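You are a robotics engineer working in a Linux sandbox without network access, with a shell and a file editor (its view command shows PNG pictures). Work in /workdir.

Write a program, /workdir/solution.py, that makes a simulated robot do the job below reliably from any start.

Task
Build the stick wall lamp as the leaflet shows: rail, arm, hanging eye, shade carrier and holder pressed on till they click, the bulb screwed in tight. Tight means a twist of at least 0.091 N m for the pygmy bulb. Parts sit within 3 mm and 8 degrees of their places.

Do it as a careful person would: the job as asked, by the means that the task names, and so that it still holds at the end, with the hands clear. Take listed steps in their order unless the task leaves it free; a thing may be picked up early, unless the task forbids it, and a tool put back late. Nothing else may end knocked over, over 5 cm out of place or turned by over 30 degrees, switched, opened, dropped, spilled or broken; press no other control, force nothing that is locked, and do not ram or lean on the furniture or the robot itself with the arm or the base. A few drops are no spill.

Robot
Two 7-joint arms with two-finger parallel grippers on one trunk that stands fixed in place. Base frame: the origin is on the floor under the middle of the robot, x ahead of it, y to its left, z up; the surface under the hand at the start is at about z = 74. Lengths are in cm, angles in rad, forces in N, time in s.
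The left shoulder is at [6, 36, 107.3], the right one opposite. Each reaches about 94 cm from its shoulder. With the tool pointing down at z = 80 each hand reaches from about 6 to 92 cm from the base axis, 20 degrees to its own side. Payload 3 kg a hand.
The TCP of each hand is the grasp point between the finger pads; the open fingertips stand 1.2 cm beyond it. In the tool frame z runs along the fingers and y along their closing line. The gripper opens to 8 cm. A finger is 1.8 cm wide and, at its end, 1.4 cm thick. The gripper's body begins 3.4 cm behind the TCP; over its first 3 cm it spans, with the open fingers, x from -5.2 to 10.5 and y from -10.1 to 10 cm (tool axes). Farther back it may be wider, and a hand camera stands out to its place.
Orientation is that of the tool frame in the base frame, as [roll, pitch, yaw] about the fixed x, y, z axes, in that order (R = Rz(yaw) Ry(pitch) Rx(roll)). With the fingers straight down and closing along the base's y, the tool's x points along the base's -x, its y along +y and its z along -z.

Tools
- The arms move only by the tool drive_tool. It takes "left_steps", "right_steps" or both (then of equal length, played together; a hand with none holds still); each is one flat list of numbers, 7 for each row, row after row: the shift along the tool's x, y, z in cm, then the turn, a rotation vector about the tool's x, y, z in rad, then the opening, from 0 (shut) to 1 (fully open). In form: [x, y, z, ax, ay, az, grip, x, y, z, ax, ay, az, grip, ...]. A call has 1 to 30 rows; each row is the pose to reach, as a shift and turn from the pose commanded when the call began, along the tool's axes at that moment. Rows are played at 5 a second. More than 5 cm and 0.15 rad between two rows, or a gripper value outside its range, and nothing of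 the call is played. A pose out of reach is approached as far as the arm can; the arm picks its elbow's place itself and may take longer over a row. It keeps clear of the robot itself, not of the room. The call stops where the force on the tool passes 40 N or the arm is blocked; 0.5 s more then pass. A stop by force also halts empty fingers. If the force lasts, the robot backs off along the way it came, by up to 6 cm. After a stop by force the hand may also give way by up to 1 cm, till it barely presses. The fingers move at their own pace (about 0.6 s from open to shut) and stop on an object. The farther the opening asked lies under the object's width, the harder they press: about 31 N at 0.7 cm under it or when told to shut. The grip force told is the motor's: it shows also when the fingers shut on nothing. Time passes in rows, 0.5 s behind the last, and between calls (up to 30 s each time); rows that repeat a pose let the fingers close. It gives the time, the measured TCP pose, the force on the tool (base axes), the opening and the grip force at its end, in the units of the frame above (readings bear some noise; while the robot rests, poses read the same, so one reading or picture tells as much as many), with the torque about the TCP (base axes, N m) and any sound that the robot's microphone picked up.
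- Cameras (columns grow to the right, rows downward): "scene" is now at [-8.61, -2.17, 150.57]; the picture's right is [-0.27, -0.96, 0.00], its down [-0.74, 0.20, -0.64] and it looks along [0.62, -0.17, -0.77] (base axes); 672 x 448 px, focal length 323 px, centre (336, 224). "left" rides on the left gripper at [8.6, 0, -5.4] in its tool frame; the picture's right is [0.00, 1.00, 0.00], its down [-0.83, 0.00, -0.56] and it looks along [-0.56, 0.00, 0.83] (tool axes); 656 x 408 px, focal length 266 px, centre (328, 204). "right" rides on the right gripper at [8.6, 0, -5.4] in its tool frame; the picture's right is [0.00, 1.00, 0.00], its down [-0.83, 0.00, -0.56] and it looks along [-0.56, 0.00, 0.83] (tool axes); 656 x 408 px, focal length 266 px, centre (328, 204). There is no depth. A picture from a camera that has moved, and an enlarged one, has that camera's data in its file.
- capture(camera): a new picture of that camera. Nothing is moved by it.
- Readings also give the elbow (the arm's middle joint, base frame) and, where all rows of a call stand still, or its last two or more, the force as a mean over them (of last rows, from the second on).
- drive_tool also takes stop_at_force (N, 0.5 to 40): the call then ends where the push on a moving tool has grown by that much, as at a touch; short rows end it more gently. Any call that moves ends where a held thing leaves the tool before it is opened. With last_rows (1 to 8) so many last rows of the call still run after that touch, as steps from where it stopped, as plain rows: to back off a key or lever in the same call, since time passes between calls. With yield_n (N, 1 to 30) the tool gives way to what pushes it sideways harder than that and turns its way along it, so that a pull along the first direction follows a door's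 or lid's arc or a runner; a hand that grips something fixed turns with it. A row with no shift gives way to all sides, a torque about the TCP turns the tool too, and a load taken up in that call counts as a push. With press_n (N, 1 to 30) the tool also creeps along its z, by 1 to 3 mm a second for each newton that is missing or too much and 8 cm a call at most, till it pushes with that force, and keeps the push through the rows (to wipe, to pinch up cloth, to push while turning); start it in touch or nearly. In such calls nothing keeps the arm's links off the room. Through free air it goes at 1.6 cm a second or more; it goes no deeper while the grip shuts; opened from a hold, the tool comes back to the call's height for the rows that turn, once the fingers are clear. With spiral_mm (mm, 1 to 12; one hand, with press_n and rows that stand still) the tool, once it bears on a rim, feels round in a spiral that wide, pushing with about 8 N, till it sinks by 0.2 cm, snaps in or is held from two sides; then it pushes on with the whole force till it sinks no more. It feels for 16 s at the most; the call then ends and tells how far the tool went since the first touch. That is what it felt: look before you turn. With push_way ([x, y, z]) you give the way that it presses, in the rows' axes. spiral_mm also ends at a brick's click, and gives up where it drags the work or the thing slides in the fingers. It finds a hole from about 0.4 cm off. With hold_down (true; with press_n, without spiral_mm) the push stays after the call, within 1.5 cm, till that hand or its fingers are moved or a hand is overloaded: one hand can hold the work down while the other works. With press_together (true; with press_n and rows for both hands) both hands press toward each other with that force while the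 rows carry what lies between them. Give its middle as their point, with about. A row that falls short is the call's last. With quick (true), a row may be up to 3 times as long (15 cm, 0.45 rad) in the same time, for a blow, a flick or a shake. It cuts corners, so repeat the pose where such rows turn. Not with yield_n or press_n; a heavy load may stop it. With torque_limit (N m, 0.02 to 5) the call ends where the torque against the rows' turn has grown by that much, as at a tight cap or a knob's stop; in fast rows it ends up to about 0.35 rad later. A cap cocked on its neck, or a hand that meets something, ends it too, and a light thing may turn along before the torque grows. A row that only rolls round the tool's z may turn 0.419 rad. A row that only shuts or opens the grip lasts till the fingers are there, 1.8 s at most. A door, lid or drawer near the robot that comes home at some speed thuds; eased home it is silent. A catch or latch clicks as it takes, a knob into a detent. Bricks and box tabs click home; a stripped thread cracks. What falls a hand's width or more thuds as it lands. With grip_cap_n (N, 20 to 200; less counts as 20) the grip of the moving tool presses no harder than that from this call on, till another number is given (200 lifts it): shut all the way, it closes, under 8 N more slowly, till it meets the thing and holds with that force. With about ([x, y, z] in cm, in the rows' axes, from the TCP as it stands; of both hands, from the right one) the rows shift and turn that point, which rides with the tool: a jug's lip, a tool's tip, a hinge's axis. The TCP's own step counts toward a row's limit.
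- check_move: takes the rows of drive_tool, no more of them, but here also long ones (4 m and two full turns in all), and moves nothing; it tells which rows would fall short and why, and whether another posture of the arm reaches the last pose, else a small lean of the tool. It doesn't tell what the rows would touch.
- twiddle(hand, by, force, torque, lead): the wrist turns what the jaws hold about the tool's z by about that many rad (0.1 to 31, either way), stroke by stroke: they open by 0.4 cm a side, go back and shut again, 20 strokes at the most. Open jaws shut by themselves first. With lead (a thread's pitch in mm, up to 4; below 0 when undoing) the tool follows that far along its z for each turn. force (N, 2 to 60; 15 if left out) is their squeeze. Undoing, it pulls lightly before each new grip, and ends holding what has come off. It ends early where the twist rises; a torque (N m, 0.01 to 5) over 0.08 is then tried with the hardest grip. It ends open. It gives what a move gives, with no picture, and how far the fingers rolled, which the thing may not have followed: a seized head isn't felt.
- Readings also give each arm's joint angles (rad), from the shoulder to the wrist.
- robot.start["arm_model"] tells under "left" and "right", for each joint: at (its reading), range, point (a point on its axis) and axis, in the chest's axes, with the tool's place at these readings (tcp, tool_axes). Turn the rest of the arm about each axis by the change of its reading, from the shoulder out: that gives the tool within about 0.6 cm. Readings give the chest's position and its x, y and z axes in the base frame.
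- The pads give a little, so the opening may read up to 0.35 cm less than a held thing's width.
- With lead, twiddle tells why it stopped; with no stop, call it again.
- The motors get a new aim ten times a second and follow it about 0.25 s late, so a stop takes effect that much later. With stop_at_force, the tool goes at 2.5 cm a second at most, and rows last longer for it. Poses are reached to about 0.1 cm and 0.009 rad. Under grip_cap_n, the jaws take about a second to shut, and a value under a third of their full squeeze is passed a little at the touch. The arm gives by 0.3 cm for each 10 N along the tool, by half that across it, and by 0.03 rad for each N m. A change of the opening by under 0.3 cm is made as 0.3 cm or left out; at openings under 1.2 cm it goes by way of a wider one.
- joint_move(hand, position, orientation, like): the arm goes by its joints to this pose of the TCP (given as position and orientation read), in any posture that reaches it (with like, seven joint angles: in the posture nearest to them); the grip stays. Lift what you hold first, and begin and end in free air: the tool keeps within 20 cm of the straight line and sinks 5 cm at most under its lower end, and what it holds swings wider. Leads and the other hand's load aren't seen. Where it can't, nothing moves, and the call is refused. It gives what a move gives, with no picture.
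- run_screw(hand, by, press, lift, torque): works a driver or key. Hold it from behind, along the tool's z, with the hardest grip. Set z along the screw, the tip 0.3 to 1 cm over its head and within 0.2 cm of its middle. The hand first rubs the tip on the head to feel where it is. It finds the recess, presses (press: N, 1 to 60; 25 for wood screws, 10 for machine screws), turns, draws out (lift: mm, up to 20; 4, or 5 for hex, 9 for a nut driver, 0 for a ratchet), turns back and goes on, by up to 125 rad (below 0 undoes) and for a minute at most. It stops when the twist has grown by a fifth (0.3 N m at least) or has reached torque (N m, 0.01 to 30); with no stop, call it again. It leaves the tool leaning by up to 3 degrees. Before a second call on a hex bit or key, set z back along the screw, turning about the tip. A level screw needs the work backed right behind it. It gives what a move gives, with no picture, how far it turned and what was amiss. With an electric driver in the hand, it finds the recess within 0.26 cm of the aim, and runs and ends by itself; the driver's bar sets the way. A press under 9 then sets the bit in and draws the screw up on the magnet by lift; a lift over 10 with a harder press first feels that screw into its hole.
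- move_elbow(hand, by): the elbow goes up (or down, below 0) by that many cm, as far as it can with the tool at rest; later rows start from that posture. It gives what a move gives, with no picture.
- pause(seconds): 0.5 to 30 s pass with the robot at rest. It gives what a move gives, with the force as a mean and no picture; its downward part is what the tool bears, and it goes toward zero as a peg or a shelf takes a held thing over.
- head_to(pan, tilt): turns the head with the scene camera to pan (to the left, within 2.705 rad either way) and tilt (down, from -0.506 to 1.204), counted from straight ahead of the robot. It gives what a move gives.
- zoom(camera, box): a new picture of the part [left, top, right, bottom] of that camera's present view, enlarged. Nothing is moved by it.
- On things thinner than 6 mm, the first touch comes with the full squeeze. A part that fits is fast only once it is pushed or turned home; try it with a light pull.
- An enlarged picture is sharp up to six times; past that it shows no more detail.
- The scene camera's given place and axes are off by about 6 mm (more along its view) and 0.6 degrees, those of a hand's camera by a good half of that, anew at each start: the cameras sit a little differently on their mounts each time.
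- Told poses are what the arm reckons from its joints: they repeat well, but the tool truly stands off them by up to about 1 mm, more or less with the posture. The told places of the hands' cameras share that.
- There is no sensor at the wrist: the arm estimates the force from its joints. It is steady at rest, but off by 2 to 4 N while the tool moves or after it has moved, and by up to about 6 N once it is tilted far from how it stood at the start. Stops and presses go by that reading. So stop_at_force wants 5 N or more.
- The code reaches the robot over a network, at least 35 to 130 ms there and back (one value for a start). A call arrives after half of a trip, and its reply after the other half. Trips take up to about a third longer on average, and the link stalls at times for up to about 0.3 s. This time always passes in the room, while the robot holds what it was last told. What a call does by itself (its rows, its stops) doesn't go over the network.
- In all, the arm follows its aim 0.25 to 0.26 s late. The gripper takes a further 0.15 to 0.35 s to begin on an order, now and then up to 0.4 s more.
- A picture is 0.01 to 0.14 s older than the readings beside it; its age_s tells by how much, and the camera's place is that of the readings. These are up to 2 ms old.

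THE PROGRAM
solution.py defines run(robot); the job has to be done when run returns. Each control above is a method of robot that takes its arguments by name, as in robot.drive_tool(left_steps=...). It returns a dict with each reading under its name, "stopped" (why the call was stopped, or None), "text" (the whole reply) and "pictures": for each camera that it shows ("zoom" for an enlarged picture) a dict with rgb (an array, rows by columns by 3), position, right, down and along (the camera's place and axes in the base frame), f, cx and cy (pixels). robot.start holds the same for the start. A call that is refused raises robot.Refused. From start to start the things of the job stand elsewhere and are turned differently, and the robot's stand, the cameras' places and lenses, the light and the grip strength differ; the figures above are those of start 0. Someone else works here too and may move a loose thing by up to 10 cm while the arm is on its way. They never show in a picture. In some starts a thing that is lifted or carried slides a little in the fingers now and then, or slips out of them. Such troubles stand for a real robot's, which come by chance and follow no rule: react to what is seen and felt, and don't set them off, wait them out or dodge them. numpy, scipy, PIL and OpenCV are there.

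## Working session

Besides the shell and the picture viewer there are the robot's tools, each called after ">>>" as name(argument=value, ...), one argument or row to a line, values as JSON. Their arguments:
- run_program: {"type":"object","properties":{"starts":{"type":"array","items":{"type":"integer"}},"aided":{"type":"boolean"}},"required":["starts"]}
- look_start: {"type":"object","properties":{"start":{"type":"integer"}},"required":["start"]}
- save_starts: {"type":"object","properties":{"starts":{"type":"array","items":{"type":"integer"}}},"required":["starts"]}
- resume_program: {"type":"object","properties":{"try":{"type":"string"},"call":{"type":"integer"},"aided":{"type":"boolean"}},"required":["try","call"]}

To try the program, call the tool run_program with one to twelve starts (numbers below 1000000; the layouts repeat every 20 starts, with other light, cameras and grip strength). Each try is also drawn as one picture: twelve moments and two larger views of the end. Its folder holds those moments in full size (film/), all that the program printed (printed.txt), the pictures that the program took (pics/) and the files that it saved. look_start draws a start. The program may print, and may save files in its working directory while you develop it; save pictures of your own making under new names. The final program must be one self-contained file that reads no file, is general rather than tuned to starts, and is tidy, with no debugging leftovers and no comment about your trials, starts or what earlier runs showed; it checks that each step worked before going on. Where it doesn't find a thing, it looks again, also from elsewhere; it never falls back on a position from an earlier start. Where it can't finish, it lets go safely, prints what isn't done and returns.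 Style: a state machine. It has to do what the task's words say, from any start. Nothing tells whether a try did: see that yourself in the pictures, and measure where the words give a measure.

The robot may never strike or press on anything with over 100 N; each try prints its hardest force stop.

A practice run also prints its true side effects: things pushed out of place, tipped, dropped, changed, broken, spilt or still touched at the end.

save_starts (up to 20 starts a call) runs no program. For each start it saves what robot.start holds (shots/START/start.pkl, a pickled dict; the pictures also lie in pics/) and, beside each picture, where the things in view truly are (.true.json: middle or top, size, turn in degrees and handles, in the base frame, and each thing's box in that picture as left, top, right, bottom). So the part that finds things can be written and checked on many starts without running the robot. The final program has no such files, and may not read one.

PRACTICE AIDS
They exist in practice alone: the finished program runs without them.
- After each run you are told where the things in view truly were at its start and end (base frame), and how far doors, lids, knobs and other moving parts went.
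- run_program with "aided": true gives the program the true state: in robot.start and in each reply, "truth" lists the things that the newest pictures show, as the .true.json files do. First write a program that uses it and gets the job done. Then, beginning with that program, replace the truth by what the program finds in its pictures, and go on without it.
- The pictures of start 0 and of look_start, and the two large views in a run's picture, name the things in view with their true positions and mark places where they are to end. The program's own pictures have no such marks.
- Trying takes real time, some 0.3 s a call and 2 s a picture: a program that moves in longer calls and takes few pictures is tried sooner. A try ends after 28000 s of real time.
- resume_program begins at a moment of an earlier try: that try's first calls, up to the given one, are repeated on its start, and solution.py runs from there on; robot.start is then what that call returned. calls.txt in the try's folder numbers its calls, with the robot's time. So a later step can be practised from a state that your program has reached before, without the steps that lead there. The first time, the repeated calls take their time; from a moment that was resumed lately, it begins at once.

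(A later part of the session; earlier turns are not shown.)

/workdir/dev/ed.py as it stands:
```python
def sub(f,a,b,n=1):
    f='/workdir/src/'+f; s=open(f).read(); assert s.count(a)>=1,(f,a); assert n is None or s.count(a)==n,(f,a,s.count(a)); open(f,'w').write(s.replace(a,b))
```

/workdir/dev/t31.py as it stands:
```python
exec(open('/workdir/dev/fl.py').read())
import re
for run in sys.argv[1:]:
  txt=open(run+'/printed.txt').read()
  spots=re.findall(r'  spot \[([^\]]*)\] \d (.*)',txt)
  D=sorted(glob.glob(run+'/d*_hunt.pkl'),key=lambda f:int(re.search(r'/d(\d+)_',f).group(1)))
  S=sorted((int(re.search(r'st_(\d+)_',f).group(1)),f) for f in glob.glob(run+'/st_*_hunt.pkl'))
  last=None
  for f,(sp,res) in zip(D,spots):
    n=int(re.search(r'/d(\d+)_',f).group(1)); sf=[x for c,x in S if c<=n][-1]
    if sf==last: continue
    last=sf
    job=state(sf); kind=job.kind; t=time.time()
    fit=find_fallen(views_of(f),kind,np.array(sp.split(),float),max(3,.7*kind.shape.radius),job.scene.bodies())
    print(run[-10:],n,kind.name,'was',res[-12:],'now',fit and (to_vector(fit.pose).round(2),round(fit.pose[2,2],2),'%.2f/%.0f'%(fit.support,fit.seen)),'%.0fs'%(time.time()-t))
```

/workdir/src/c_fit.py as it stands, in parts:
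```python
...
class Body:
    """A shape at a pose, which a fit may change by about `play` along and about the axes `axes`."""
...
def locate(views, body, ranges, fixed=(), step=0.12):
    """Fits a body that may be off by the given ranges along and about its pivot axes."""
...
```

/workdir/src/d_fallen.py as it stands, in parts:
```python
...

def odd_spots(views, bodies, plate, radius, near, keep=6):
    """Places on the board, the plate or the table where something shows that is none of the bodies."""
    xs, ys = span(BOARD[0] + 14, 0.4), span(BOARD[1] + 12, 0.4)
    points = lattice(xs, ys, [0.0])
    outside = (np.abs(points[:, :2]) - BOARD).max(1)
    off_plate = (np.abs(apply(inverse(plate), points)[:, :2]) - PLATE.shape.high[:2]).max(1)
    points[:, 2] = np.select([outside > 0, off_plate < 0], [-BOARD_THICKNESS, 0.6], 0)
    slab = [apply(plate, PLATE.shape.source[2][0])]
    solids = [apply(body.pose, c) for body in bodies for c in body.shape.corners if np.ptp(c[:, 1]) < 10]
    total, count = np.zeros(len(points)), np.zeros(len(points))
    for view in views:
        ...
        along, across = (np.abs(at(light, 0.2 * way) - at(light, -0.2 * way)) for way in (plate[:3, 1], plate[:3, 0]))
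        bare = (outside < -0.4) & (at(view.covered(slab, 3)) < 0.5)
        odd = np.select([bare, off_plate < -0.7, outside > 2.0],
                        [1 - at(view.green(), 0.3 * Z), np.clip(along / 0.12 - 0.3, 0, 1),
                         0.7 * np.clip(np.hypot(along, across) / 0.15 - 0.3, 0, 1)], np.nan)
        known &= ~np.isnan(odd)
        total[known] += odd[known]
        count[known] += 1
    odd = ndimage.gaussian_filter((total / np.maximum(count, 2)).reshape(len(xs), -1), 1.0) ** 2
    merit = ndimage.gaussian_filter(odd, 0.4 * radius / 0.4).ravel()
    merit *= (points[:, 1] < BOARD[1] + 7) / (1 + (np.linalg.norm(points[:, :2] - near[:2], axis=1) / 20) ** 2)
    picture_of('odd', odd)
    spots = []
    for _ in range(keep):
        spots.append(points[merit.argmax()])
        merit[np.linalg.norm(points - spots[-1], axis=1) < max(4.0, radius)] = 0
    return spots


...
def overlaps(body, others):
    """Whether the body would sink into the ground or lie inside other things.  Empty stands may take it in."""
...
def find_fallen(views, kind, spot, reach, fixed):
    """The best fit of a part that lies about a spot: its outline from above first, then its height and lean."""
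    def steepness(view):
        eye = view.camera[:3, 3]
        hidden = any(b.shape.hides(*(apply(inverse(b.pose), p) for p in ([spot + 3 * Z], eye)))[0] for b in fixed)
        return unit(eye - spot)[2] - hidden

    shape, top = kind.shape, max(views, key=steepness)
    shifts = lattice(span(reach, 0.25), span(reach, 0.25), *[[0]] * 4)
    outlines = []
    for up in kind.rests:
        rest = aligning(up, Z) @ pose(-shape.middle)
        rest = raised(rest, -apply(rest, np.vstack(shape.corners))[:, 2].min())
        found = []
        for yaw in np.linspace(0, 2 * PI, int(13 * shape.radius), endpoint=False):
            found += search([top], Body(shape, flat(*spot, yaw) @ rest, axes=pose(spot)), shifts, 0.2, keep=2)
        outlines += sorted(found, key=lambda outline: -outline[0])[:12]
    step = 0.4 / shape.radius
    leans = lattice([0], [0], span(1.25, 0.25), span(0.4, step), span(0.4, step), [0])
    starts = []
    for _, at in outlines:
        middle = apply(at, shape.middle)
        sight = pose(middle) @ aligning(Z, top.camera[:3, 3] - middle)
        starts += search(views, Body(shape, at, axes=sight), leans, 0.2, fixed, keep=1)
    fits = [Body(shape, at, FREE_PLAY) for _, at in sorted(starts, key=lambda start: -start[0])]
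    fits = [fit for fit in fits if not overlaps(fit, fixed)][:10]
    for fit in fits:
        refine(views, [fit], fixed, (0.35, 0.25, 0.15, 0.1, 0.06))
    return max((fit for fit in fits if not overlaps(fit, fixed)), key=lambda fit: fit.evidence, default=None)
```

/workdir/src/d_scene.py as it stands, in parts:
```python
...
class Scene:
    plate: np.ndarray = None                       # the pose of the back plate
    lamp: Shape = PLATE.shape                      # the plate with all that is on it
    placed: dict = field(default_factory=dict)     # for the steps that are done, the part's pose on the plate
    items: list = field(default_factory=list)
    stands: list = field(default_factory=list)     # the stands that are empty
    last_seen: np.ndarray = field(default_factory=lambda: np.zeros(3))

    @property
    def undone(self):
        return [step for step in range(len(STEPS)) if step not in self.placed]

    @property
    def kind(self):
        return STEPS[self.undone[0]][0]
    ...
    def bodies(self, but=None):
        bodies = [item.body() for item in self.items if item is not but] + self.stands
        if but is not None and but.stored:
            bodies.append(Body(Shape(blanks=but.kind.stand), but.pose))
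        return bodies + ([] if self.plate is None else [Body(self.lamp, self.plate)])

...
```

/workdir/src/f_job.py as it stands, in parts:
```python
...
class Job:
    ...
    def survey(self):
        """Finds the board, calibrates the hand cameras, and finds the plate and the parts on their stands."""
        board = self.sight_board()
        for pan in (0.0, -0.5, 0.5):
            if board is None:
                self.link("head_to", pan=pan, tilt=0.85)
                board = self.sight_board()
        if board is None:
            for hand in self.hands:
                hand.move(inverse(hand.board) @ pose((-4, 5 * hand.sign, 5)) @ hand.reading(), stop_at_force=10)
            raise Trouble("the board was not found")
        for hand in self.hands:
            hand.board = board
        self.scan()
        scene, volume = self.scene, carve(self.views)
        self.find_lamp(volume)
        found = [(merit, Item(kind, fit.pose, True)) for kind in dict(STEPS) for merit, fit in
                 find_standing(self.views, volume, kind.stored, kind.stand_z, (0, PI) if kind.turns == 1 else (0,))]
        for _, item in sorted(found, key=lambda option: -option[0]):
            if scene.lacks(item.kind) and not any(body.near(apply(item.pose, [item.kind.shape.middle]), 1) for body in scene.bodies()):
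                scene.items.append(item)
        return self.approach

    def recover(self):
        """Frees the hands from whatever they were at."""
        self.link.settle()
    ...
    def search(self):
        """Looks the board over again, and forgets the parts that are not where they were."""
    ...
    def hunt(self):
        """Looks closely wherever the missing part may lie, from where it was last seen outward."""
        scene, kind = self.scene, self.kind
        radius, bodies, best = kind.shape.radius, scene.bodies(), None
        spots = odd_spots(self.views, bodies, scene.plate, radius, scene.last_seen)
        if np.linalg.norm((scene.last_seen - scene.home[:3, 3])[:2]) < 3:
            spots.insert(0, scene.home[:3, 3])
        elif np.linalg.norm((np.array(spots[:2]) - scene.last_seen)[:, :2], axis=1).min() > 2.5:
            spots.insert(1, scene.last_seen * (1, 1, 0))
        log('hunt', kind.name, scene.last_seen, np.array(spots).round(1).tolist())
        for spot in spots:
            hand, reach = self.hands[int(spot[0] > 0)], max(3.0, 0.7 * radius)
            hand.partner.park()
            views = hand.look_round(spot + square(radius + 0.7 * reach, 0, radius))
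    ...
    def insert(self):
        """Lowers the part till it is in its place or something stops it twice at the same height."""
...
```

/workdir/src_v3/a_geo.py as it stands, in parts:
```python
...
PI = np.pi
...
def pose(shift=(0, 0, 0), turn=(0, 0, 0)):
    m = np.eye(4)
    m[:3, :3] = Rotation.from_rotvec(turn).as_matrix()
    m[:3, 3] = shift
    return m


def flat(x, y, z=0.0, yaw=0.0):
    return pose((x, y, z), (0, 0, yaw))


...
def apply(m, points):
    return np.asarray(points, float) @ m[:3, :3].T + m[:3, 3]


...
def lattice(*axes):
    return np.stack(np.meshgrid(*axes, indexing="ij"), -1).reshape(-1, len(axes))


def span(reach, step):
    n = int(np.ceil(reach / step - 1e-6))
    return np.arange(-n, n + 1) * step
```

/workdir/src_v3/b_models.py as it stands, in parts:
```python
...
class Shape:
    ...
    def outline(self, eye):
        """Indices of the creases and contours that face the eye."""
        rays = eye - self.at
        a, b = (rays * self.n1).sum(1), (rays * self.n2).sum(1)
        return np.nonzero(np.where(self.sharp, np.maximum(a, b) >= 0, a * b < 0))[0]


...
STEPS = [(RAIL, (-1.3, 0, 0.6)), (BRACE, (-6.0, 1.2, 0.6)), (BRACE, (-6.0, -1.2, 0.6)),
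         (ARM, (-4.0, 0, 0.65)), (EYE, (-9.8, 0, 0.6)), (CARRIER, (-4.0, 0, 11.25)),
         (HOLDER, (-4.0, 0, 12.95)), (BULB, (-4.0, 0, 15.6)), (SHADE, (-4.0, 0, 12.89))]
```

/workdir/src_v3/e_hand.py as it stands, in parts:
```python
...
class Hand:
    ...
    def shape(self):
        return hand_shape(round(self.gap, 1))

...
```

View /tmp/a.jpg

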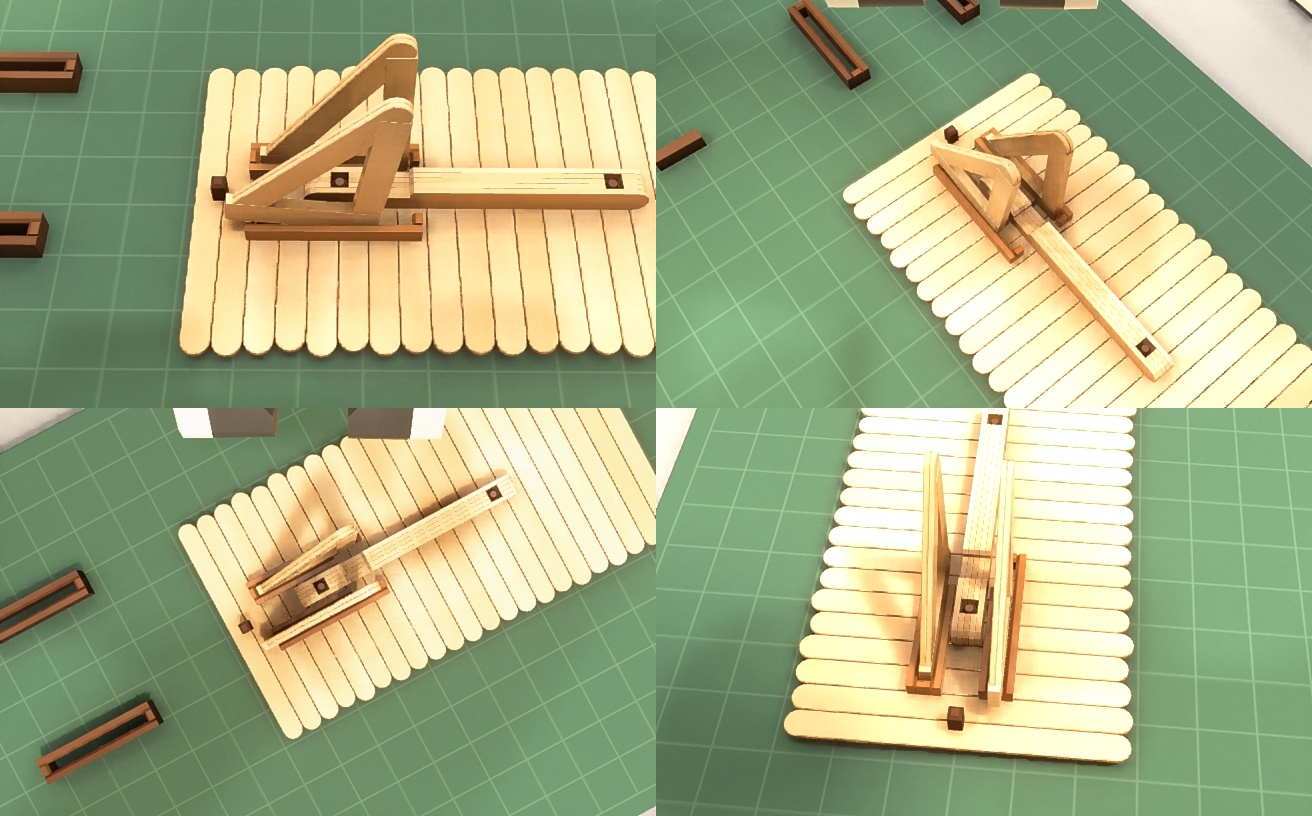

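```bash
cd /workdir && cat > /tmp/e7.py <<'EOF'
import sys; sys.path.insert(0,'/workdir/dev')
from ed import sub
sub('d_fallen.py','''def odd_spots(views, bodies, plate, radius, near, keep=6):
    """Places on the board, the plate or the table where something shows that is none of the bodies."""
''','''def oddness(views, bodies, plate):
    """Points on the board, the plate and the table, and a map of where something shows that is none of the bodies."""
''')
sub('d_fallen.py','''    odd = ndimage.gaussian_filter((total / np.maximum(count, 2)).reshape(len(xs), -1), 1.0) ** 2
    merit = ndimage.gaussian_filter(odd, 0.4 * radius / 0.4).ravel()
''','''    return points, ndimage.gaussian_filter((total / np.maximum(count, 2)).reshape(len(xs), -1), 1.0) ** 2


def odd_spots(points, odd, radius, near, keep=5):
    """The places where a thing of this size is most likely, if it was last seen near a point."""
    merit = ndimage.gaussian_filter(odd, radius).ravel()
''')
sub('d_fallen.py','''    """The best fit of a part that lies about a spot: its outline from above first, then its height and lean."""''',
'''    """The best fit of a part that lies about a spot: its place and turn first, then its height and lean.

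    Seen from above, the place does not hang on the height; a part that stands shows better from the sides."""''')
sub('d_fallen.py','''    shifts = lattice(span(reach, 0.25), span(reach, 0.25), *[[0]] * 4)
    outlines = []
''','''    outlines = []
''')
sub('d_fallen.py','''        found = []
        for yaw in np.linspace(0, 2 * PI, int(13 * shape.radius), endpoint=False):
            found += search([top], Body(shape, flat(*spot, yaw) @ rest, axes=pose(spot)), shifts, 0.2, keep=2)
        outlines += sorted(found, key=lambda outline: -outline[0])[:12]
''','''        stands = apply(rest, shape.wire)[:, 2].max() > 4
        for some, heights, slack in [([top], [0], 0.2), (views, [0, 0.5], 0.25)][:2 if stands else 1]:
            shifts = lattice(span(reach, 1.25 * slack), span(reach, 1.25 * slack), heights, *[[0]] * 3)
            found = []
            for yaw in np.linspace(0, 2 * PI, int(2.6 * shape.radius / slack), endpoint=False):
                found += search(some, Body(shape, flat(*spot, yaw) @ rest, axes=pose(spot)), shifts, slack, keep=2)
            outlines += sorted(found, key=lambda outline: -outline[0])[:12]
''')
sub('f_job.py','''        spots = odd_spots(self.views, bodies, scene.plate, radius, scene.last_seen)
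''','''        points, odd = oddness(self.views, bodies, scene.plate)
        spots = odd_spots(points, np.maximum(odd - scene.background, 0), radius, scene.last_seen)
''')
sub('f_job.py','''                scene.items.append(item)
        return self.approach
''','''                scene.items.append(item)
        if len(scene.items) == len(STEPS):
            scene.background = ndimage.grey_dilation(oddness(self.views, scene.bodies(), scene.plate)[1], 3)
        return self.approach
''')
sub('d_scene.py','''    last_seen: np.ndarray''','''    background: np.ndarray = 0.0                   # what looked odd while all parts were on their stands
    last_seen: np.ndarray''')
EOF
python3 /tmp/e7.py; python3 dev/t31.py runs/041_start11 | head -3;  grep -v "^calib\|^  *[a-z ]* 0\.[0-9]*/" runs/041_start6/printed.txt | grep -B14 -m1 "no place for the" | cut -c1-190 | uniq -c
```

```text
41_start11 192 brace was , '0.32/95') now (array([-7.01,  1.05,  0.97,  0.07,  0.14,  0.09]), np.float64(0.99), '0.49/117') 25s
41_start11 446 brace was  '0.32/118') now (array([-3.47,  0.81,  4.51,  2.38, -0.01, -2.04]), np.float64(-0.15), '0.49/119') 25s
41_start11 667 brace was  '0.31/129') now (array([-7.04,  0.81,  0.99,  0.  ,  0.15,  0.01]), np.float64(0.99), '0.68/109') 25s
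      1 Setback: dropped on purpose
      1 search: lamp [-0.033  2.074  0.008  0.001 -0.    -0.002] 0.58
      1 ===== brace 601.1
      1 hunt brace [-15.405   0.664   3.53 ] [[-12.4, 1.2, 0.0], [-15.4, 0.7, 0.0], [-26.8, -13.2, 0.0], [-32.4, -13.2, 0.0], [-9.6, 19.2, -1.9], [-5.2, 19.2, -1.9], [-27.6, -20.0, -1.9]]
      1   spot [-12.4   1.2   0. ] 4 (array([-13.779,   0.671,   2.326,  -0.002,   1.286,  -0.002]), '0.67/123')
      1   closer [-13.785   0.677   2.331   0.003   1.286  -0.   ] 0.70/271
      1 ===== brace 677.0
      3    check  row 4, 5 (row 4: joint 2, 4 at its end (1 is at the shoulder); short by 15.6 cm and 0.0 rad; another posture of the arm reaches the last pose)
      1 plan right c9.0 lean 0.39 sw 0.97 w 0.35 at [-0.4  0.   3.4] -> right c5.7 lean 0.90 sw 0.97 w 0.35 at [-0.4  0.   3.4] 
      1 sight [-0.086 -0.028 -0.29  -0.001  0.     0.   ] 0.84/12
      1 at [-0.032  0.012  0.026  0.002 -0.002  0.   ] False 2.2781394533218937
      1 gap 0.3 for 0.35
      1 Setback: there is no place for the watching hand
```

```bash
cd /workdir && cat > /tmp/e8.py <<'EOF'
import sys; sys.path.insert(0,'/workdir/dev')
from ed import sub
sub('d_fallen.py','''    return max((fit for fit in fits if not overlaps(fit, fixed)), key=lambda fit: fit.evidence, default=None)
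''','''    fits = sorted((fit for fit in fits if not overlaps(fit, fixed)), key=lambda fit: -fit.evidence)[:4]
    fits += [locate(views, fit, (0.3,) * 3 + (0.45 / shape.radius,) * 3, fixed) for fit in fits]
    return max((fit for fit in fits if not overlaps(fit, fixed)), key=lambda fit: fit.evidence, default=None)
''')
sub('d_fallen.py','''[:10]
    for fit in fits:''','''[:16]
    for fit in fits:''')
EOF
python3 /tmp/e8.py; python3 dev/t31.py runs/041_start11 | head -4; timeout 400 python3 dev/t31.py runs/041_start[6789] runs/041_start10
```

```text
41_start11 192 brace was , '0.32/95') now (array([-7.02,  0.8 ,  0.98,  0.01,  0.15,  0.01]), np.float64(0.99), '0.66/118') 30s
41_start11 446 brace was  '0.32/118') now (array([-7.06,  0.84,  0.91,  0.  ,  0.15,  0.01]), np.float64(0.99), '0.69/108') 28s
41_start11 667 brace was  '0.31/129') now (array([-7.04,  0.81,  0.99,  0.  ,  0.15,  0.01]), np.float64(0.99), '0.68/109') 27s
41_start11 897 brace was , '0.18/97') now (array([-28.51, -13.85,   0.44,   0.26,   0.16,   0.02]), np.float64(0.95), '0.28/112') 26s
Still running in the background as job /tmp/bash_jobs.1000/b1c0381e32ac (pid 8632).
```

```bash
cd /workdir && cat /tmp/bash_jobs.1000/b1c0381e32ac/stdout | tail -n +5; (timeout 560 python3 -u dev/t31.py runs/041_start[67] > /tmp/o1.txt & timeout 560 python3 -u dev/t31.py runs/041_start[89] runs/041_start10 > /tmp/o2.txt; wait); cat /tmp/o1.txt /tmp/o2.txt | sed 's/np.float64//; s/array//'
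```

```text
041_start6 130 rail was  '0.68/124') now (([-1.73,  1.61,  1.44,  1.27,  0.02, -0.09]), (0.29), '0.68/124') 18s
041_start6 239 rail was  '0.76/123') now (([-4.09, -8.62,  0.48,  1.71, -0.05, -0.05]), (-0.14), '0.76/123') 18s
041_start6 445 brace was  '0.67/123') now (([-13.78,   0.68,   2.32,   0.  ,   1.29,  -0.  ]), (0.28), '0.68/135') 28s
041_start6 655 brace was  '0.75/109') now (([ 8.05, -9.06,  0.08,  0.  ,  0.  , -0.  ]), (1.0), '0.75/109') 28s
041_start6 830 hanging eye was , '0.65/80') now (([-21.66,  -1.7 ,   0.04,   0.  ,  -0.01,  -0.01]), (1.0), '0.65/80') 10s
041_start6 939 hanging eye was , '0.60/80') now (([-26.77,   0.04,   0.01,   0.  ,  -0.01,   0.  ]), (1.0), '0.60/80') 9s
041_start7 165 brace was  '0.70/137') now (([-16.02,   5.37,   2.55,  -0.01,  -2.22,  -0.01]), (-0.61), '0.70/137') 27s
041_start7 391 arm was  '0.55/336') now (([-13.38,  -0.07,   1.09,   1.97,  -0.47,   1.98]), (0.0), '0.55/336') 42s
041_start7 589 shade carrier was  '0.69/265') now (([ 2.2 , -2.22,  1.31,  0.74, -0.59,  1.69]), (0.67), '0.69/265') 23s
041_start7 786 bulb was , '0.13/63') now (([ 13.92, -26.35,  -1.99,  -0.01,  -0.06,   2.1 ]), (1.0), '0.14/53') 10s
041_start8 163 brace was  '0.79/171') now (([-17.67,   7.46,   1.25,  -1.73,  -0.05,   0.05]), (-0.16), '0.79/171') 31s
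041_start8 327 brace was  '0.71/174') now (([-8.95,  0.32,  1.45,  1.73, -0.01, -0.03]), (-0.16), '0.71/174') 28s
041_start8 495 arm was  '0.28/248') now (([-29.  ,   6.01,  -0.03,  -0.  ,  -0.  ,   3.13]), (1.0), '0.56/133') 43s
041_start9 132 rail was  '0.77/166') now (([-19.96,  -8.03,   0.86,   0.03,  -0.  ,  -0.  ]), (1.0), '0.77/166') 17s
041_start9 275 brace was  '0.78/167') now (([-17.62,   7.65,   1.21,  -1.72,  -0.08,   0.1 ]), (-0.15), '0.78/167') 29s
041_start9 474 arm was  '0.27/186') now (([-29.17,   6.05,  -0.05,   0.  ,   0.01,  -0.04]), (1.0), '0.52/140') 43s
41_start10 196 brace was  '0.63/161') now (([-9.01,  0.41,  1.4 ,  1.71, -0.01,  0.01]), (-0.14), '0.64/164') 30s
41_start10 398 hanging eye was , '0.44/59') now (([-12.23,   0.82,   0.52,  -1.22,   1.19,   1.25]), (0.02), '0.46/48') 10s
41_start10 585 shade carrier was  '0.67/273') now (([11.68, -3.8 ,  0.48,  0.49, -0.41,  1.69]), (0.84), '0.67/273') 23s
```

```bash
cd /workdir && ls && wc -l src/*.py && cat dev/build.py dev/final.py dev/x7.py dev/brief.sh && ls runs | tail -20
```

```text
dev
pics
runs
shots
solution.py
src
src_v1
src_v2
src_v3
start0
v
   101 src/a_geo.py
   305 src/b_models.py
   214 src/c_fit.py
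   167 src/d_board.py
   106 src/d_fallen.py
   109 src/d_scene.py
   385 src/e_hand.py
   205 src/e_plan.py
   594 src/f_job.py
  2186 total
import os,sys,glob,base64,zlib
src='\n\n\n'.join(open(f).read().strip('\n') for f in sorted(glob.glob('/workdir/src/[a-z]_*.py')))
dbg=open('/workdir/dev/dbg.py').read()
for a in sys.argv[1:]:
    if a.endswith('.pkl'): dbg=dbg.replace('RESUME = None','RESUME = %r'%base64.b64encode(zlib.compress(open(a,'rb').read()))).replace('START = None','START = %r'%base64.b64encode(open(os.path.dirname(a)+'/start_info.pkl','rb').read()))
    elif a.endswith('.py'): dbg+=open(a).read()
open('/workdir/solution.py','w').write(src+dbg)
import glob,re
src='\n\n\n'.join(open(f).read().strip('\n') for f in sorted(glob.glob('/workdir/src/[a-z]_*.py')))+'\n'
src=''.join(l for l in src.splitlines(True) if not re.match(r'\s*(log|show|dump|picture_of)\(',l))
compile(src,'solution.py','exec')
open('/workdir/solution.py','w').write(src)
print(len(src.splitlines()),'lines; longest',max(map(len,src.splitlines())))

# ---- practice only: lets chosen parts fall once, to exercise the recovery
DROPS = 3; SEED = 1
_play0 = Hand.play
_D = {}
def _play(self, steps, **o):
    if 'rng' not in _D:
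        _D['rng'] = np.random.default_rng(int(abs(self.mount[:3, 3].sum() + self.board[:3, 3].sum()) * 1e4) + SEED)
        _D['todo'] = set(map(int, _D['rng'].choice(9, DROPS, replace=False))) if isinstance(DROPS, int) else set(DROPS)
        print('DROPS', [STEPS[k][0].name for k in sorted(_D['todo'])])
    rng = _D['rng']
    if self.load and _STATE[0] == 'carry' and self.scene.undone[0] in _D['todo']:
        at = inverse(self.board) @ self.aim @ from_vector(steps[-1]) @ self.load.pose
        last = np.linalg.norm((at - self.scene.home)[:2, 3]) < 1
        if last or rng.random() < 0.5:
            _D['todo'].discard(self.scene.undone[0])
            _play0(self, steps[:1 + int(rng.random() * 0.8 * len(steps))], **o)
            self.scene.last_seen, self.load = self.held[:3, 3], None
            self.set_gap(self.gap + 0.8); self.link.settle()
            print('FORCED', self.scene.kind.name, self.scene.last_seen, 'call', _CALLS[0])
            raise Trouble('dropped on purpose')
    return _play0(self, steps, **o)
Hand.play = _play
#!/bin/bash
# brief.sh RUNPREFIX [extra pattern]
for r in /workdir/runs/$1*; do echo "## $(basename $r)"; grep -v '^ *$' $r/printed.txt | grep "Setback\|Not done\|built\|Error\|pop\|FORCED\|DROPS\|  spot\|closer\|^unwind\|${2:-zzzz}" | grep -v "on purpose" | cut -c1-${W:-170} | uniq -c | cut -c6-; done
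037_start27
037_start28
037_start29
037_start30
037_start31
037_start32
038_start31
039_start27
040_start0
040_start1
040_start2
040_start3
040_start4
040_start5
041_start10
041_start11
041_start6
041_start7
041_start8
041_start9
```

```bash
cd /workdir && cat src/a_geo.py src/b_models.py
```

```text
"""Builds the stick wall lamp with two arms.

Lengths are in cm.  Unless said otherwise, poses are 4x4 matrices in the frame of the craft
board: origin in the middle of its top, x along its long side to the robot's right, y away
from the robot, z up.
"""
import itertools
from dataclasses import dataclass, field
from functools import cached_property, lru_cache

import cv2
import numpy as np
from scipy import ndimage
from scipy.optimize import least_squares
from scipy.spatial import ConvexHull
from scipy.spatial.transform import Rotation

PI = np.pi
X, Y, Z = np.eye(3)


# ---------------------------------------------------------------------------- poses

def pose(shift=(0, 0, 0), turn=(0, 0, 0)):
    m = np.eye(4)
    m[:3, :3] = Rotation.from_rotvec(turn).as_matrix()
    m[:3, 3] = shift
    return m


def flat(x, y, z=0.0, yaw=0.0):
    return pose((x, y, z), (0, 0, yaw))


def from_vector(v):
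    return pose(v[:3], v[3:6])


def to_vector(m):
    return np.r_[m[:3, 3], Rotation.from_matrix(m[:3, :3]).as_rotvec()]


def inverse(m):
    out = np.eye(4)
    out[:3, :3] = m[:3, :3].T
    out[:3, 3] = -m[:3, :3].T @ m[:3, 3]
    return out


def apply(m, points):
    return np.asarray(points, float) @ m[:3, :3].T + m[:3, 3]


def apart(a, b):
    """Distance and angle between two poses."""
    v = to_vector(inverse(a) @ b)
    return np.linalg.norm(v[:3]), np.linalg.norm(v[3:])


def between(a, b, share):
    return a @ from_vector(to_vector(inverse(a) @ b) * share)


def raised(m, height):
    return flat(0, 0, height) @ m


def backed(m, distance):
    return m @ pose((0, 0, -distance))


def aligning(a, b):
    """The least turn that takes direction a to direction b."""
    return pose(turn=Rotation.align_vectors([b], [a])[0].as_rotvec())


def axes_at(point, y, z):
    """The pose with this y axis whose z axis comes nearest to z."""
    m = pose(point)
    x = unit(np.cross(y, z))
    m[:3, :3] = np.c_[x, y, np.cross(x, y)]
    return m


def yaw_of(m):
    return np.arctan2(m[1, 0], m[0, 0])


def unit(v):
    return v / np.maximum(np.linalg.norm(v, axis=-1, keepdims=True), 1e-9)


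def lattice(*axes):
    return np.stack(np.meshgrid(*axes, indexing="ij"), -1).reshape(-1, len(axes))


def span(reach, step):
    n = int(np.ceil(reach / step - 1e-6))
    return np.arange(-n, n + 1) * step


# ---------------------------------------------------------------------------- shapes

def box(x0, x1, y0, y1, z0, z1):
    return lattice((x0, x1), (y0, y1), (z0, z1)).astype(float)


def square(half, z0, z1):
    return box(-half, half, -half, half, z0, z1)


def arc(a, b, radius, start=0.0, end=2 * PI, n=33):
    t = np.linspace(start, end, n)
    return np.c_[a + radius * np.cos(t), b + radius * np.sin(t)]


def level(outline, z):
    return np.c_[np.asarray(outline, float), np.full(len(outline), z)]


def frame(x, half, z):
    return level([(x - half, -half), (x + half, -half), (x + half, half), (x - half, half),
                  (x - half, -half)], z)


def lathe(profile, x=0.0, n=32):
    return np.vstack([level(arc(x, 0, r, n=n + 1)[:-1], z) for r, z in profile])


def slab(outline, y0, y1):
    """An outline in the xz plane, drawn out along y."""
    return np.array([(x, y, z) for x, z in outline for y in (y0, y1)], float)


def stick(a, b, y0, y1, radius=0.475):
    """A lolly stick with round ends about the points a and b of the xz plane."""
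    t = np.arctan2(b[1] - a[1], b[0] - a[0])
    return slab(np.vstack([arc(*b, radius, t - PI / 2, t + PI / 2, 11),
                           arc(*a, radius, t + PI / 2, t + 3 * PI / 2, 11)]), y0, y1)


class Shape:
    """A union of convex solids, with the points on its edges that a camera can pick out.

    Marks are further lines on its surface, blanks are solids whose edges do not show, and
    glass hides nothing."""

    def __init__(self, solids=(), marks=(), blanks=(), glass=(), step=0.15):
        self.source = (solids, marks, blanks, glass)
        self.hulls = hulls = [ConvexHull(s) for s in (*glass, *solids, *blanks)]
        self.corners = [h.points[h.vertices] for h in hulls]
        self.planes = [np.unique(h.equations.round(5), axis=0) for h in hulls]
        self.opaque = self.planes[len(glass):]
        self.lows, self.highs = np.array([(h.min_bound, h.max_bound) for h in hulls]).transpose(1, 0, 2)
        self.low, self.high = self.lows.min(0), self.highs.max(0)
        self.middle = (self.low + self.high) / 2
        self.radius = np.linalg.norm(np.vstack(self.corners) - self.middle, axis=1).max()
        rows = [np.zeros((0, 13))]
        for k, hull in enumerate(hulls[:len(glass) + len(solids)]):
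            edges = np.vstack([self._samples(*e, step) for e in self._edges(hull)])
            at, n1, n2 = edges[:, :3], edges[:, 6:9], edges[:, 9:12]
            filled = sum(self.holds(at + 0.02 * unit(way), skip=k).astype(int)
                         for way in (n1 - n2, n2 - n1, n1 + n2))
            rows.append(edges[filled % 2 == 0])
        for line in marks:
            rows += [self._samples(a, b, np.zeros(3), np.zeros(3), step)
                     for a, b in zip(line[:-1], line[1:])]
        rows = np.vstack(rows)
        self.at, self.along, self.n1, self.n2 = (rows[:, i:i + 3] for i in (0, 3, 6, 9))
        self.length = rows[:, 12]
        self.sharp = (self.n1 * self.n2).sum(1) < 0.85

    def bounds(self, margin=0.0):
        return box(*np.c_[self.low - margin, self.high + margin].ravel())

    @staticmethod
    def _edges(hull):
        for i, j in itertools.product(range(len(hull.simplices)), range(3)):
            other = hull.neighbors[i, j]
            n1, n2 = hull.equations[i, :3], hull.equations[other, :3]
            if other > i and n1 @ n2 < 0.9999:
                yield (*hull.points[np.delete(hull.simplices[i], j)], n1, n2)

    @staticmethod
    def _samples(a, b, n1, n2, step):
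        length = np.linalg.norm(b - a)
        n = max(1, round(length / step))
        at = a + np.outer((np.arange(n) + 0.5) / n, b - a)
        return np.c_[at, np.tile(np.r_[unit(b - a), n1, n2, length / n], (n, 1))]

    @cached_property
    def wire(self):
        """Points along the edges of all its solids."""
        lines = [np.linspace(a, b, 2 + min(50, int(np.linalg.norm(b - a) / 0.4)))
                 for hull in self.hulls for a, b, _, _ in self._edges(hull)]
        points = np.vstack(self.corners + lines)
        return points[np.unique((points / 0.25).round(), axis=0, return_index=True)[1]]

    def _distance(self, points, k):
        far = np.linalg.norm(np.maximum(np.maximum(self.lows[k] - points, points - self.highs[k]), 0), axis=1)
        near = (points @ self.planes[k][:, :3].T + self.planes[k][:, 3]).max(1)
        return np.where(far > 0, np.maximum(far, near), near)

    def distance(self, points, skip=None):
        """A lower bound of the distance to the surface; below zero inside."""
        return np.min([np.full(len(points), np.inf) if k == skip else self._distance(points, k)
                       for k in range(len(self.hulls))], axis=0)

    def nearest(self, points, limit):
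        """The least distance of the points, or the limit if that is less."""
        def about(low, high):
            return points[((points > low - limit) & (points < high + limit)).all(1)]

        points = about(self.low, self.high)
        if len(points):
            for k in np.nonzero(((self.lows - limit < points.max(0)) & (self.highs + limit > points.min(0))).all(1))[0]:
                limit = self._distance(about(self.lows[k], self.highs[k]), k).min(initial=limit)
        return limit

    def holds(self, points, skip=None):
        return self.distance(points, skip) < 0

    def hides(self, points, eye):
        """Which of the points this shape hides from the eye."""
        rays = eye - points
        first = 0.04 / np.linalg.norm(rays, axis=1)
        hidden = np.zeros(len(points), bool)
        for planes in self.opaque:
            height = points @ planes[:, :3].T + planes[:, 3] + 0.012
            rate = rays @ planes[:, :3].T
            t = -height / np.where(np.abs(rate) < 1e-9, 1e-9, rate)
            enter = np.maximum(np.where(rate <= -1e-9, t, -np.inf).max(1), first)
            leave = np.minimum(np.where(rate > -1e-9, t, np.inf).min(1), 1.0)
            hidden |= enter < leave
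        return hidden

    def outline(self, eye):
        """Indices of the creases and contours that face the eye."""
        rays = eye - self.at
        a, b = (rays * self.n1).sum(1), (rays * self.n2).sum(1)
        return np.nonzero(np.where(self.sharp, np.maximum(a, b) >= 0, a * b < 0))[0]


def plate_shape():
    def wall(x0, x1, inner, outer):
        lip = inner + 0.13 * np.sign(outer - inner)
        return np.vstack([box(x0, x1, inner, outer, 0.6, 1.07), box(x0, x1, lip, outer, 1.2, 1.2)])

    solids = [lathe([(0.25, 0.6), (0.25, 1.3), (0.14, 1.45)], x, 16) for x in (-5.8, 3.2)]
    solids.append(np.vstack([square(0.25, 0.6, 1.35), square(0.13, 1.5, 1.5)]) + (-9.8, 0, 0))
    for side in (1, -1):
        solids += [wall(-8.85, -3.11, 1.43 * side, 1.76 * side),
                   wall(-8.85, -4.65, 0.96 * side, 0.62 * side),
                   box(-8.85, -8.54, 0.96 * side, 1.43 * side, 0.6, 1.19),
                   box(-3.46, -3.11, 1.05 * side, 1.43 * side, 0.6, 1.19)]
    ends = [level([(x, -5.1), (x, 5.1)], 0.6) for x in (-10.65, 10.65)]
    return Shape(solids, ends, [box(-10.65, 10.65, -5.55, 5.55, 0, 0.6)])


def rail_shape(*stand):
    left = np.vstack([arc(-5.225, 0.475, 0.475, PI / 2, 3 * PI / 2, 11),
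                      [(-3.21, 0), (-3.21, 0.85), (-3.31, 0.95)]])
    right = np.vstack([arc(5.225, 0.475, 0.475, -PI / 2, PI / 2, 11),
                       [(-2.19, 0), (-2.19, 0.85), (-2.09, 0.95)]])
    holes = [frame(x, 0.29, z) for x in (-4.5, 4.5) for z in (0, 0.95)]
    return Shape([slab(left, -0.5, 0.5), slab(right, -0.5, 0.5), box(-3.21, -2.19, -0.5, 0.5, 0, 0.65), *stand],
                 holes)


def brace_shape(*stand):
    return Shape([box(-2.5, 2.5, -0.19, 0.19, 0, 0.95), box(1.55, 2.5, -0.19, 0.19, 0.95, 5.8),
                  stick((-1.84, 0.8), (1.97, 6.0), -0.19, 0.19, 0.465), *stand])


def arm_shape(*stand):
    leg = np.vstack([arc(0, 0.475, 0.475, PI, 2 * PI, 11), [(0.475, 10.6), (-0.475, 10.6)]])
    tenon = np.vstack([box(-0.475, 0.475, -0.5, 0.5, 0.6, 11.68), box(-0.35, 0.35, -0.5, 0.5, 11.79, 11.79)])
    return Shape([slab(leg, 0.54, 0.93), slab(leg, -0.54, -0.93), tenon, *stand])


def eye_shape(*stand):
    ring = [level(arc(-2.05, 0, r, 0.45, 2 * PI - 0.45), 0.11) for r in (0.93, 0.72)]
    return Shape([square(0.59, 0, 1.18), box(-1.25, -0.59, -0.39, 0.39, 0, 0.2), *stand],
                 [frame(0, 0.29, 1.18), frame(0, 0.29, 0), *ring],
                 [lathe([(0.9, 0.05), (0.9, 0.1)], -2.05, 12)], step=0.08)


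def carrier_shape(*stand):
    ring = lathe([(2.44, 1.64), (2.44, 2.35), (2.2, 2.65)])
    return Shape([square(0.93, 0, 1.24), square(2.89, 1.24, 1.64), ring, *stand], [frame(0, 1.04, 2.65)])


def holder_shape(*stand):
    barrel = lathe([(1.5, 0.9), (1.5, 4.22), (1.4, 4.3)])
    return Shape([square(0.9, 0, 0.9), barrel, *stand], [level(arc(0, 0, 0.9), 4.3)])


def bulb_shape(*stand):
    thread = lathe([(0.28, 0), (0.66, 0.5), (0.66, 1.6)], n=24)
    cap = lathe([(0.66, 1.6), (0.78, 1.85), (0.78, 2.3)], n=24)
    glass = lathe([(0.72, 2.3), (1.0, 3.0), (1.22, 3.7), (1.28, 4.5), (1.16, 5.3), (0.85, 5.9),
                   (0.38, 6.32), (0.05, 6.43)], n=24)
    return Shape([thread, cap, *stand], glass=[glass])


def shade_shape(*stand):
    slat = stick((0, 0.47), (0, 10.92), 2.62, 2.8, 0.47)
    return Shape([*(apply(flat(0, 0, 0, k * PI / 8), slat) for k in range(16)), *stand], step=0.3)


def palm_boxes():
    """The palm, camera and wrist in the tool frame."""
    sizes = [(-2.3, 2.3, -10.1, 10.1, -11, -3.4), (-5.2, -2.3, -1.8, 1.8, -8.4, -4.4),
             (2.3, 8.0, -1.5, 1.5, -10.0, -6.5), (7.4, 11.0, -1.5, 1.5, -8.5, -4.9),
             (-4.5, 4.5, -4.5, 4.5, -29, -11), (-3, 3, -9, -4.5, -15, -11)]
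    return [box(*size) for size in sizes]


def finger_boxes(gap):
    return [box(-half, half, side * gap / 2, side * (gap / 2 + thick), z0, z1)
            for side in (1, -1) for half, thick, z0, z1 in ((0.92, 1.42, -0.8, 1.2), (1.1, 2.3, -3.4, -0.8))]


PALM = Shape(blanks=palm_boxes())


@lru_cache(64)
def fingers_shape(gap):
    return Shape(blanks=finger_boxes(gap))


@lru_cache(64)
def hand_shape(gap):
    return Shape(blanks=palm_boxes() + finger_boxes(gap))


@dataclass(eq=False)
class Kind:
    """What is known of a part beforehand.  Its own frame has its origin in the middle of its foot."""
    name: str
    build: object            # makes its shape
    stand: tuple = ()        # solids of the stand that it is kept on
    stand_z: float = 0.0     # height of its foot when on the stand
    turns: int = 1           # it is the same after this share of a full turn
    sides: int = 2           # directions from which the fingers can close on it to fit it
    grips: tuple = ()        # where they do so, the best place first
    width: float = 0.0       # their gap on it
    lean: float = 0.45       # how far they may lean
    room: float = 1.0        # how much farther they open on each side
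    squeeze: float = 200     # limit of the grip force
    entry: float = 0.0       # its way from the first possible touch to its place
    hover: float = 1.0       # how far over that touch it is brought in
    clicks: bool = False
    sight: float = 3.0       # radius of the region about its foot that shows the fit
    rests: tuple = ()        # its directions that may point up once it has fallen
    pinches: tuple = ()      # ways to hold it then: middle, closing line (None across a round axis) and gap

    def __post_init__(self):
        self.shape = self.build()
        self.stored = self.build(*self.stand) if self.stand else self.shape
        self.round = self.sides > 4


PLATE = Kind("back plate", plate_shape)
RAIL = Kind(
    "rail", rail_shape, [box(x - 0.3, x + 0.3, -1.2, 1.2, -0.8, 0) for x in (-3.2, 3.2)], 0.8,
    grips=[(0, 0, 1.45), (0, 0, 1.7), (1.4, 0, 1.45), (2.6, 0, 1.45)], width=0.95, entry=0.85, clicks=True, sight=6.0,
    rests=(Z, -Z, Y, -Y), pinches=[((x, 0, 0.475), line, 0.93) for x in (-4.6, -1, 1, 3, 4.6) for line in (Y, Z)])
BRACE = Kind(
    "brace", brace_shape, [box(-2.96, 2.96, -0.62, 0.62, 0, 0.8)],
    grips=[(1.6, 0, 6.0), (-0.4, 0, 3.4)], width=0.35, lean=0.9, room=0.42, entry=0.6, sight=4.0,
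    rests=(Y, -Y, Z, -X, (0.81, 0, -0.59)),
    pinches=[((0, 0, 0.5), X, 4.95), ((1.97, 0, 3.23), Z, 6.42), ((0.72, 0, 1.3), (0.807, 0, -0.591), 4.38),
             ((-1.6, 0, 0.8), Y, 0.35), ((2.0, 0, 0.6), Y, 0.35), ((1.8, 0, 5.4), Y, 0.35)])
ARM = Kind(
    "arm", arm_shape, [box(-1.1, 1.1, -1.57, 1.57, 0, 2.4)], turns=2,
    grips=[(0, 0, 9.8)], width=1.82, entry=6.45, clicks=True, sight=7.0, rests=(X, Y, Z, -Z),
    pinches=[((0, 0, z), line, gap) for z in (1.2, 3.5, 6, 9.5) for line, gap in ((Y, 1.82), (X, 0.91))])
EYE = Kind(
    "hanging eye", eye_shape, [square(0.21, 0, 0.7)],
    grips=[(-0.25, 0, 1.55), (0.1, 0, 1.8)], width=1.12, room=0.7, entry=0.9, clicks=True, rests=(Z, -Z, Y, -Y, -X),
    pinches=[((0, 0, 0.6), Y, 1.12), ((0, 0, 0.6), Z, 1.12), ((-2.1, 0, 0.1), Y, 1.8), ((-2.3, 0, 0.1), Z, 0.17)])
CARRIER = Kind(
    "shade carrier", carrier_shape, [square(0.45, 0, 1.0)], turns=4, sides=4,
    grips=[(0, 0, 1.8), (0, 0, 2.2)], width=5.71, lean=0.75, entry=1.2, clicks=True, sight=4.5,
    rests=(Z, -Z, (0.54, 0, 0.84), X),
    pinches=[((0, 0, z), line, gap) for z, gap in ((1.44, 5.71), (0.6, 1.82)) for line in (X, Y)])
HOLDER = Kind(
    "holder", holder_shape, [square(1.65, -0.1, 0.9)], 0.1, turns=4, sides=16,
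    grips=[(0, 0, 3.3), (0, 0, 3.9)], width=2.9, lean=1.05, entry=0.95, clicks=True, sight=4.0, rests=(Z, -Z, X, X + Y),
    pinches=[((0, 0, 1.5), None, 2.9), ((0, 0, 3.3), None, 2.9), ((0, 0, 0.4), X, 1.76), ((0, 0, 0.4), Y, 1.76)])
BULB = Kind(
    "bulb", bulb_shape, [lathe([(1.5, 0), (1.5, 1.7)], n=24)], turns=16, sides=16,
    grips=[(0, 0, 4.4)], width=2.45, lean=0, squeeze=20, entry=1.65, rests=(Z, (0.99, 0, 0.156)),
    pinches=[((0, 0, 1.5), None, 1.42), ((0, 0, 4.4), None, 2.45)])
SHADE = Kind(
    "shade", shade_shape, [lathe([(2.25, 0), (2.25, 0.6)])], turns=16, sides=16,
    grips=[(0, 0, 9.6)], width=5.6, squeeze=20, entry=1.0, hover=9.3, sight=5.0, rests=(Z, X),
    pinches=[((0, 0, z), None, 5.6) for z in (1.8, 5.7, 9.6)])

# The leaflet's steps: each part with its place on the back plate.
STEPS = [(RAIL, (-1.3, 0, 0.6)), (BRACE, (-6.0, 1.2, 0.6)), (BRACE, (-6.0, -1.2, 0.6)),
         (ARM, (-4.0, 0, 0.65)), (EYE, (-9.8, 0, 0.6)), (CARRIER, (-4.0, 0, 11.25)),
         (HOLDER, (-4.0, 0, 12.95)), (BULB, (-4.0, 0, 15.6)), (SHADE, (-4.0, 0, 12.89))]
```

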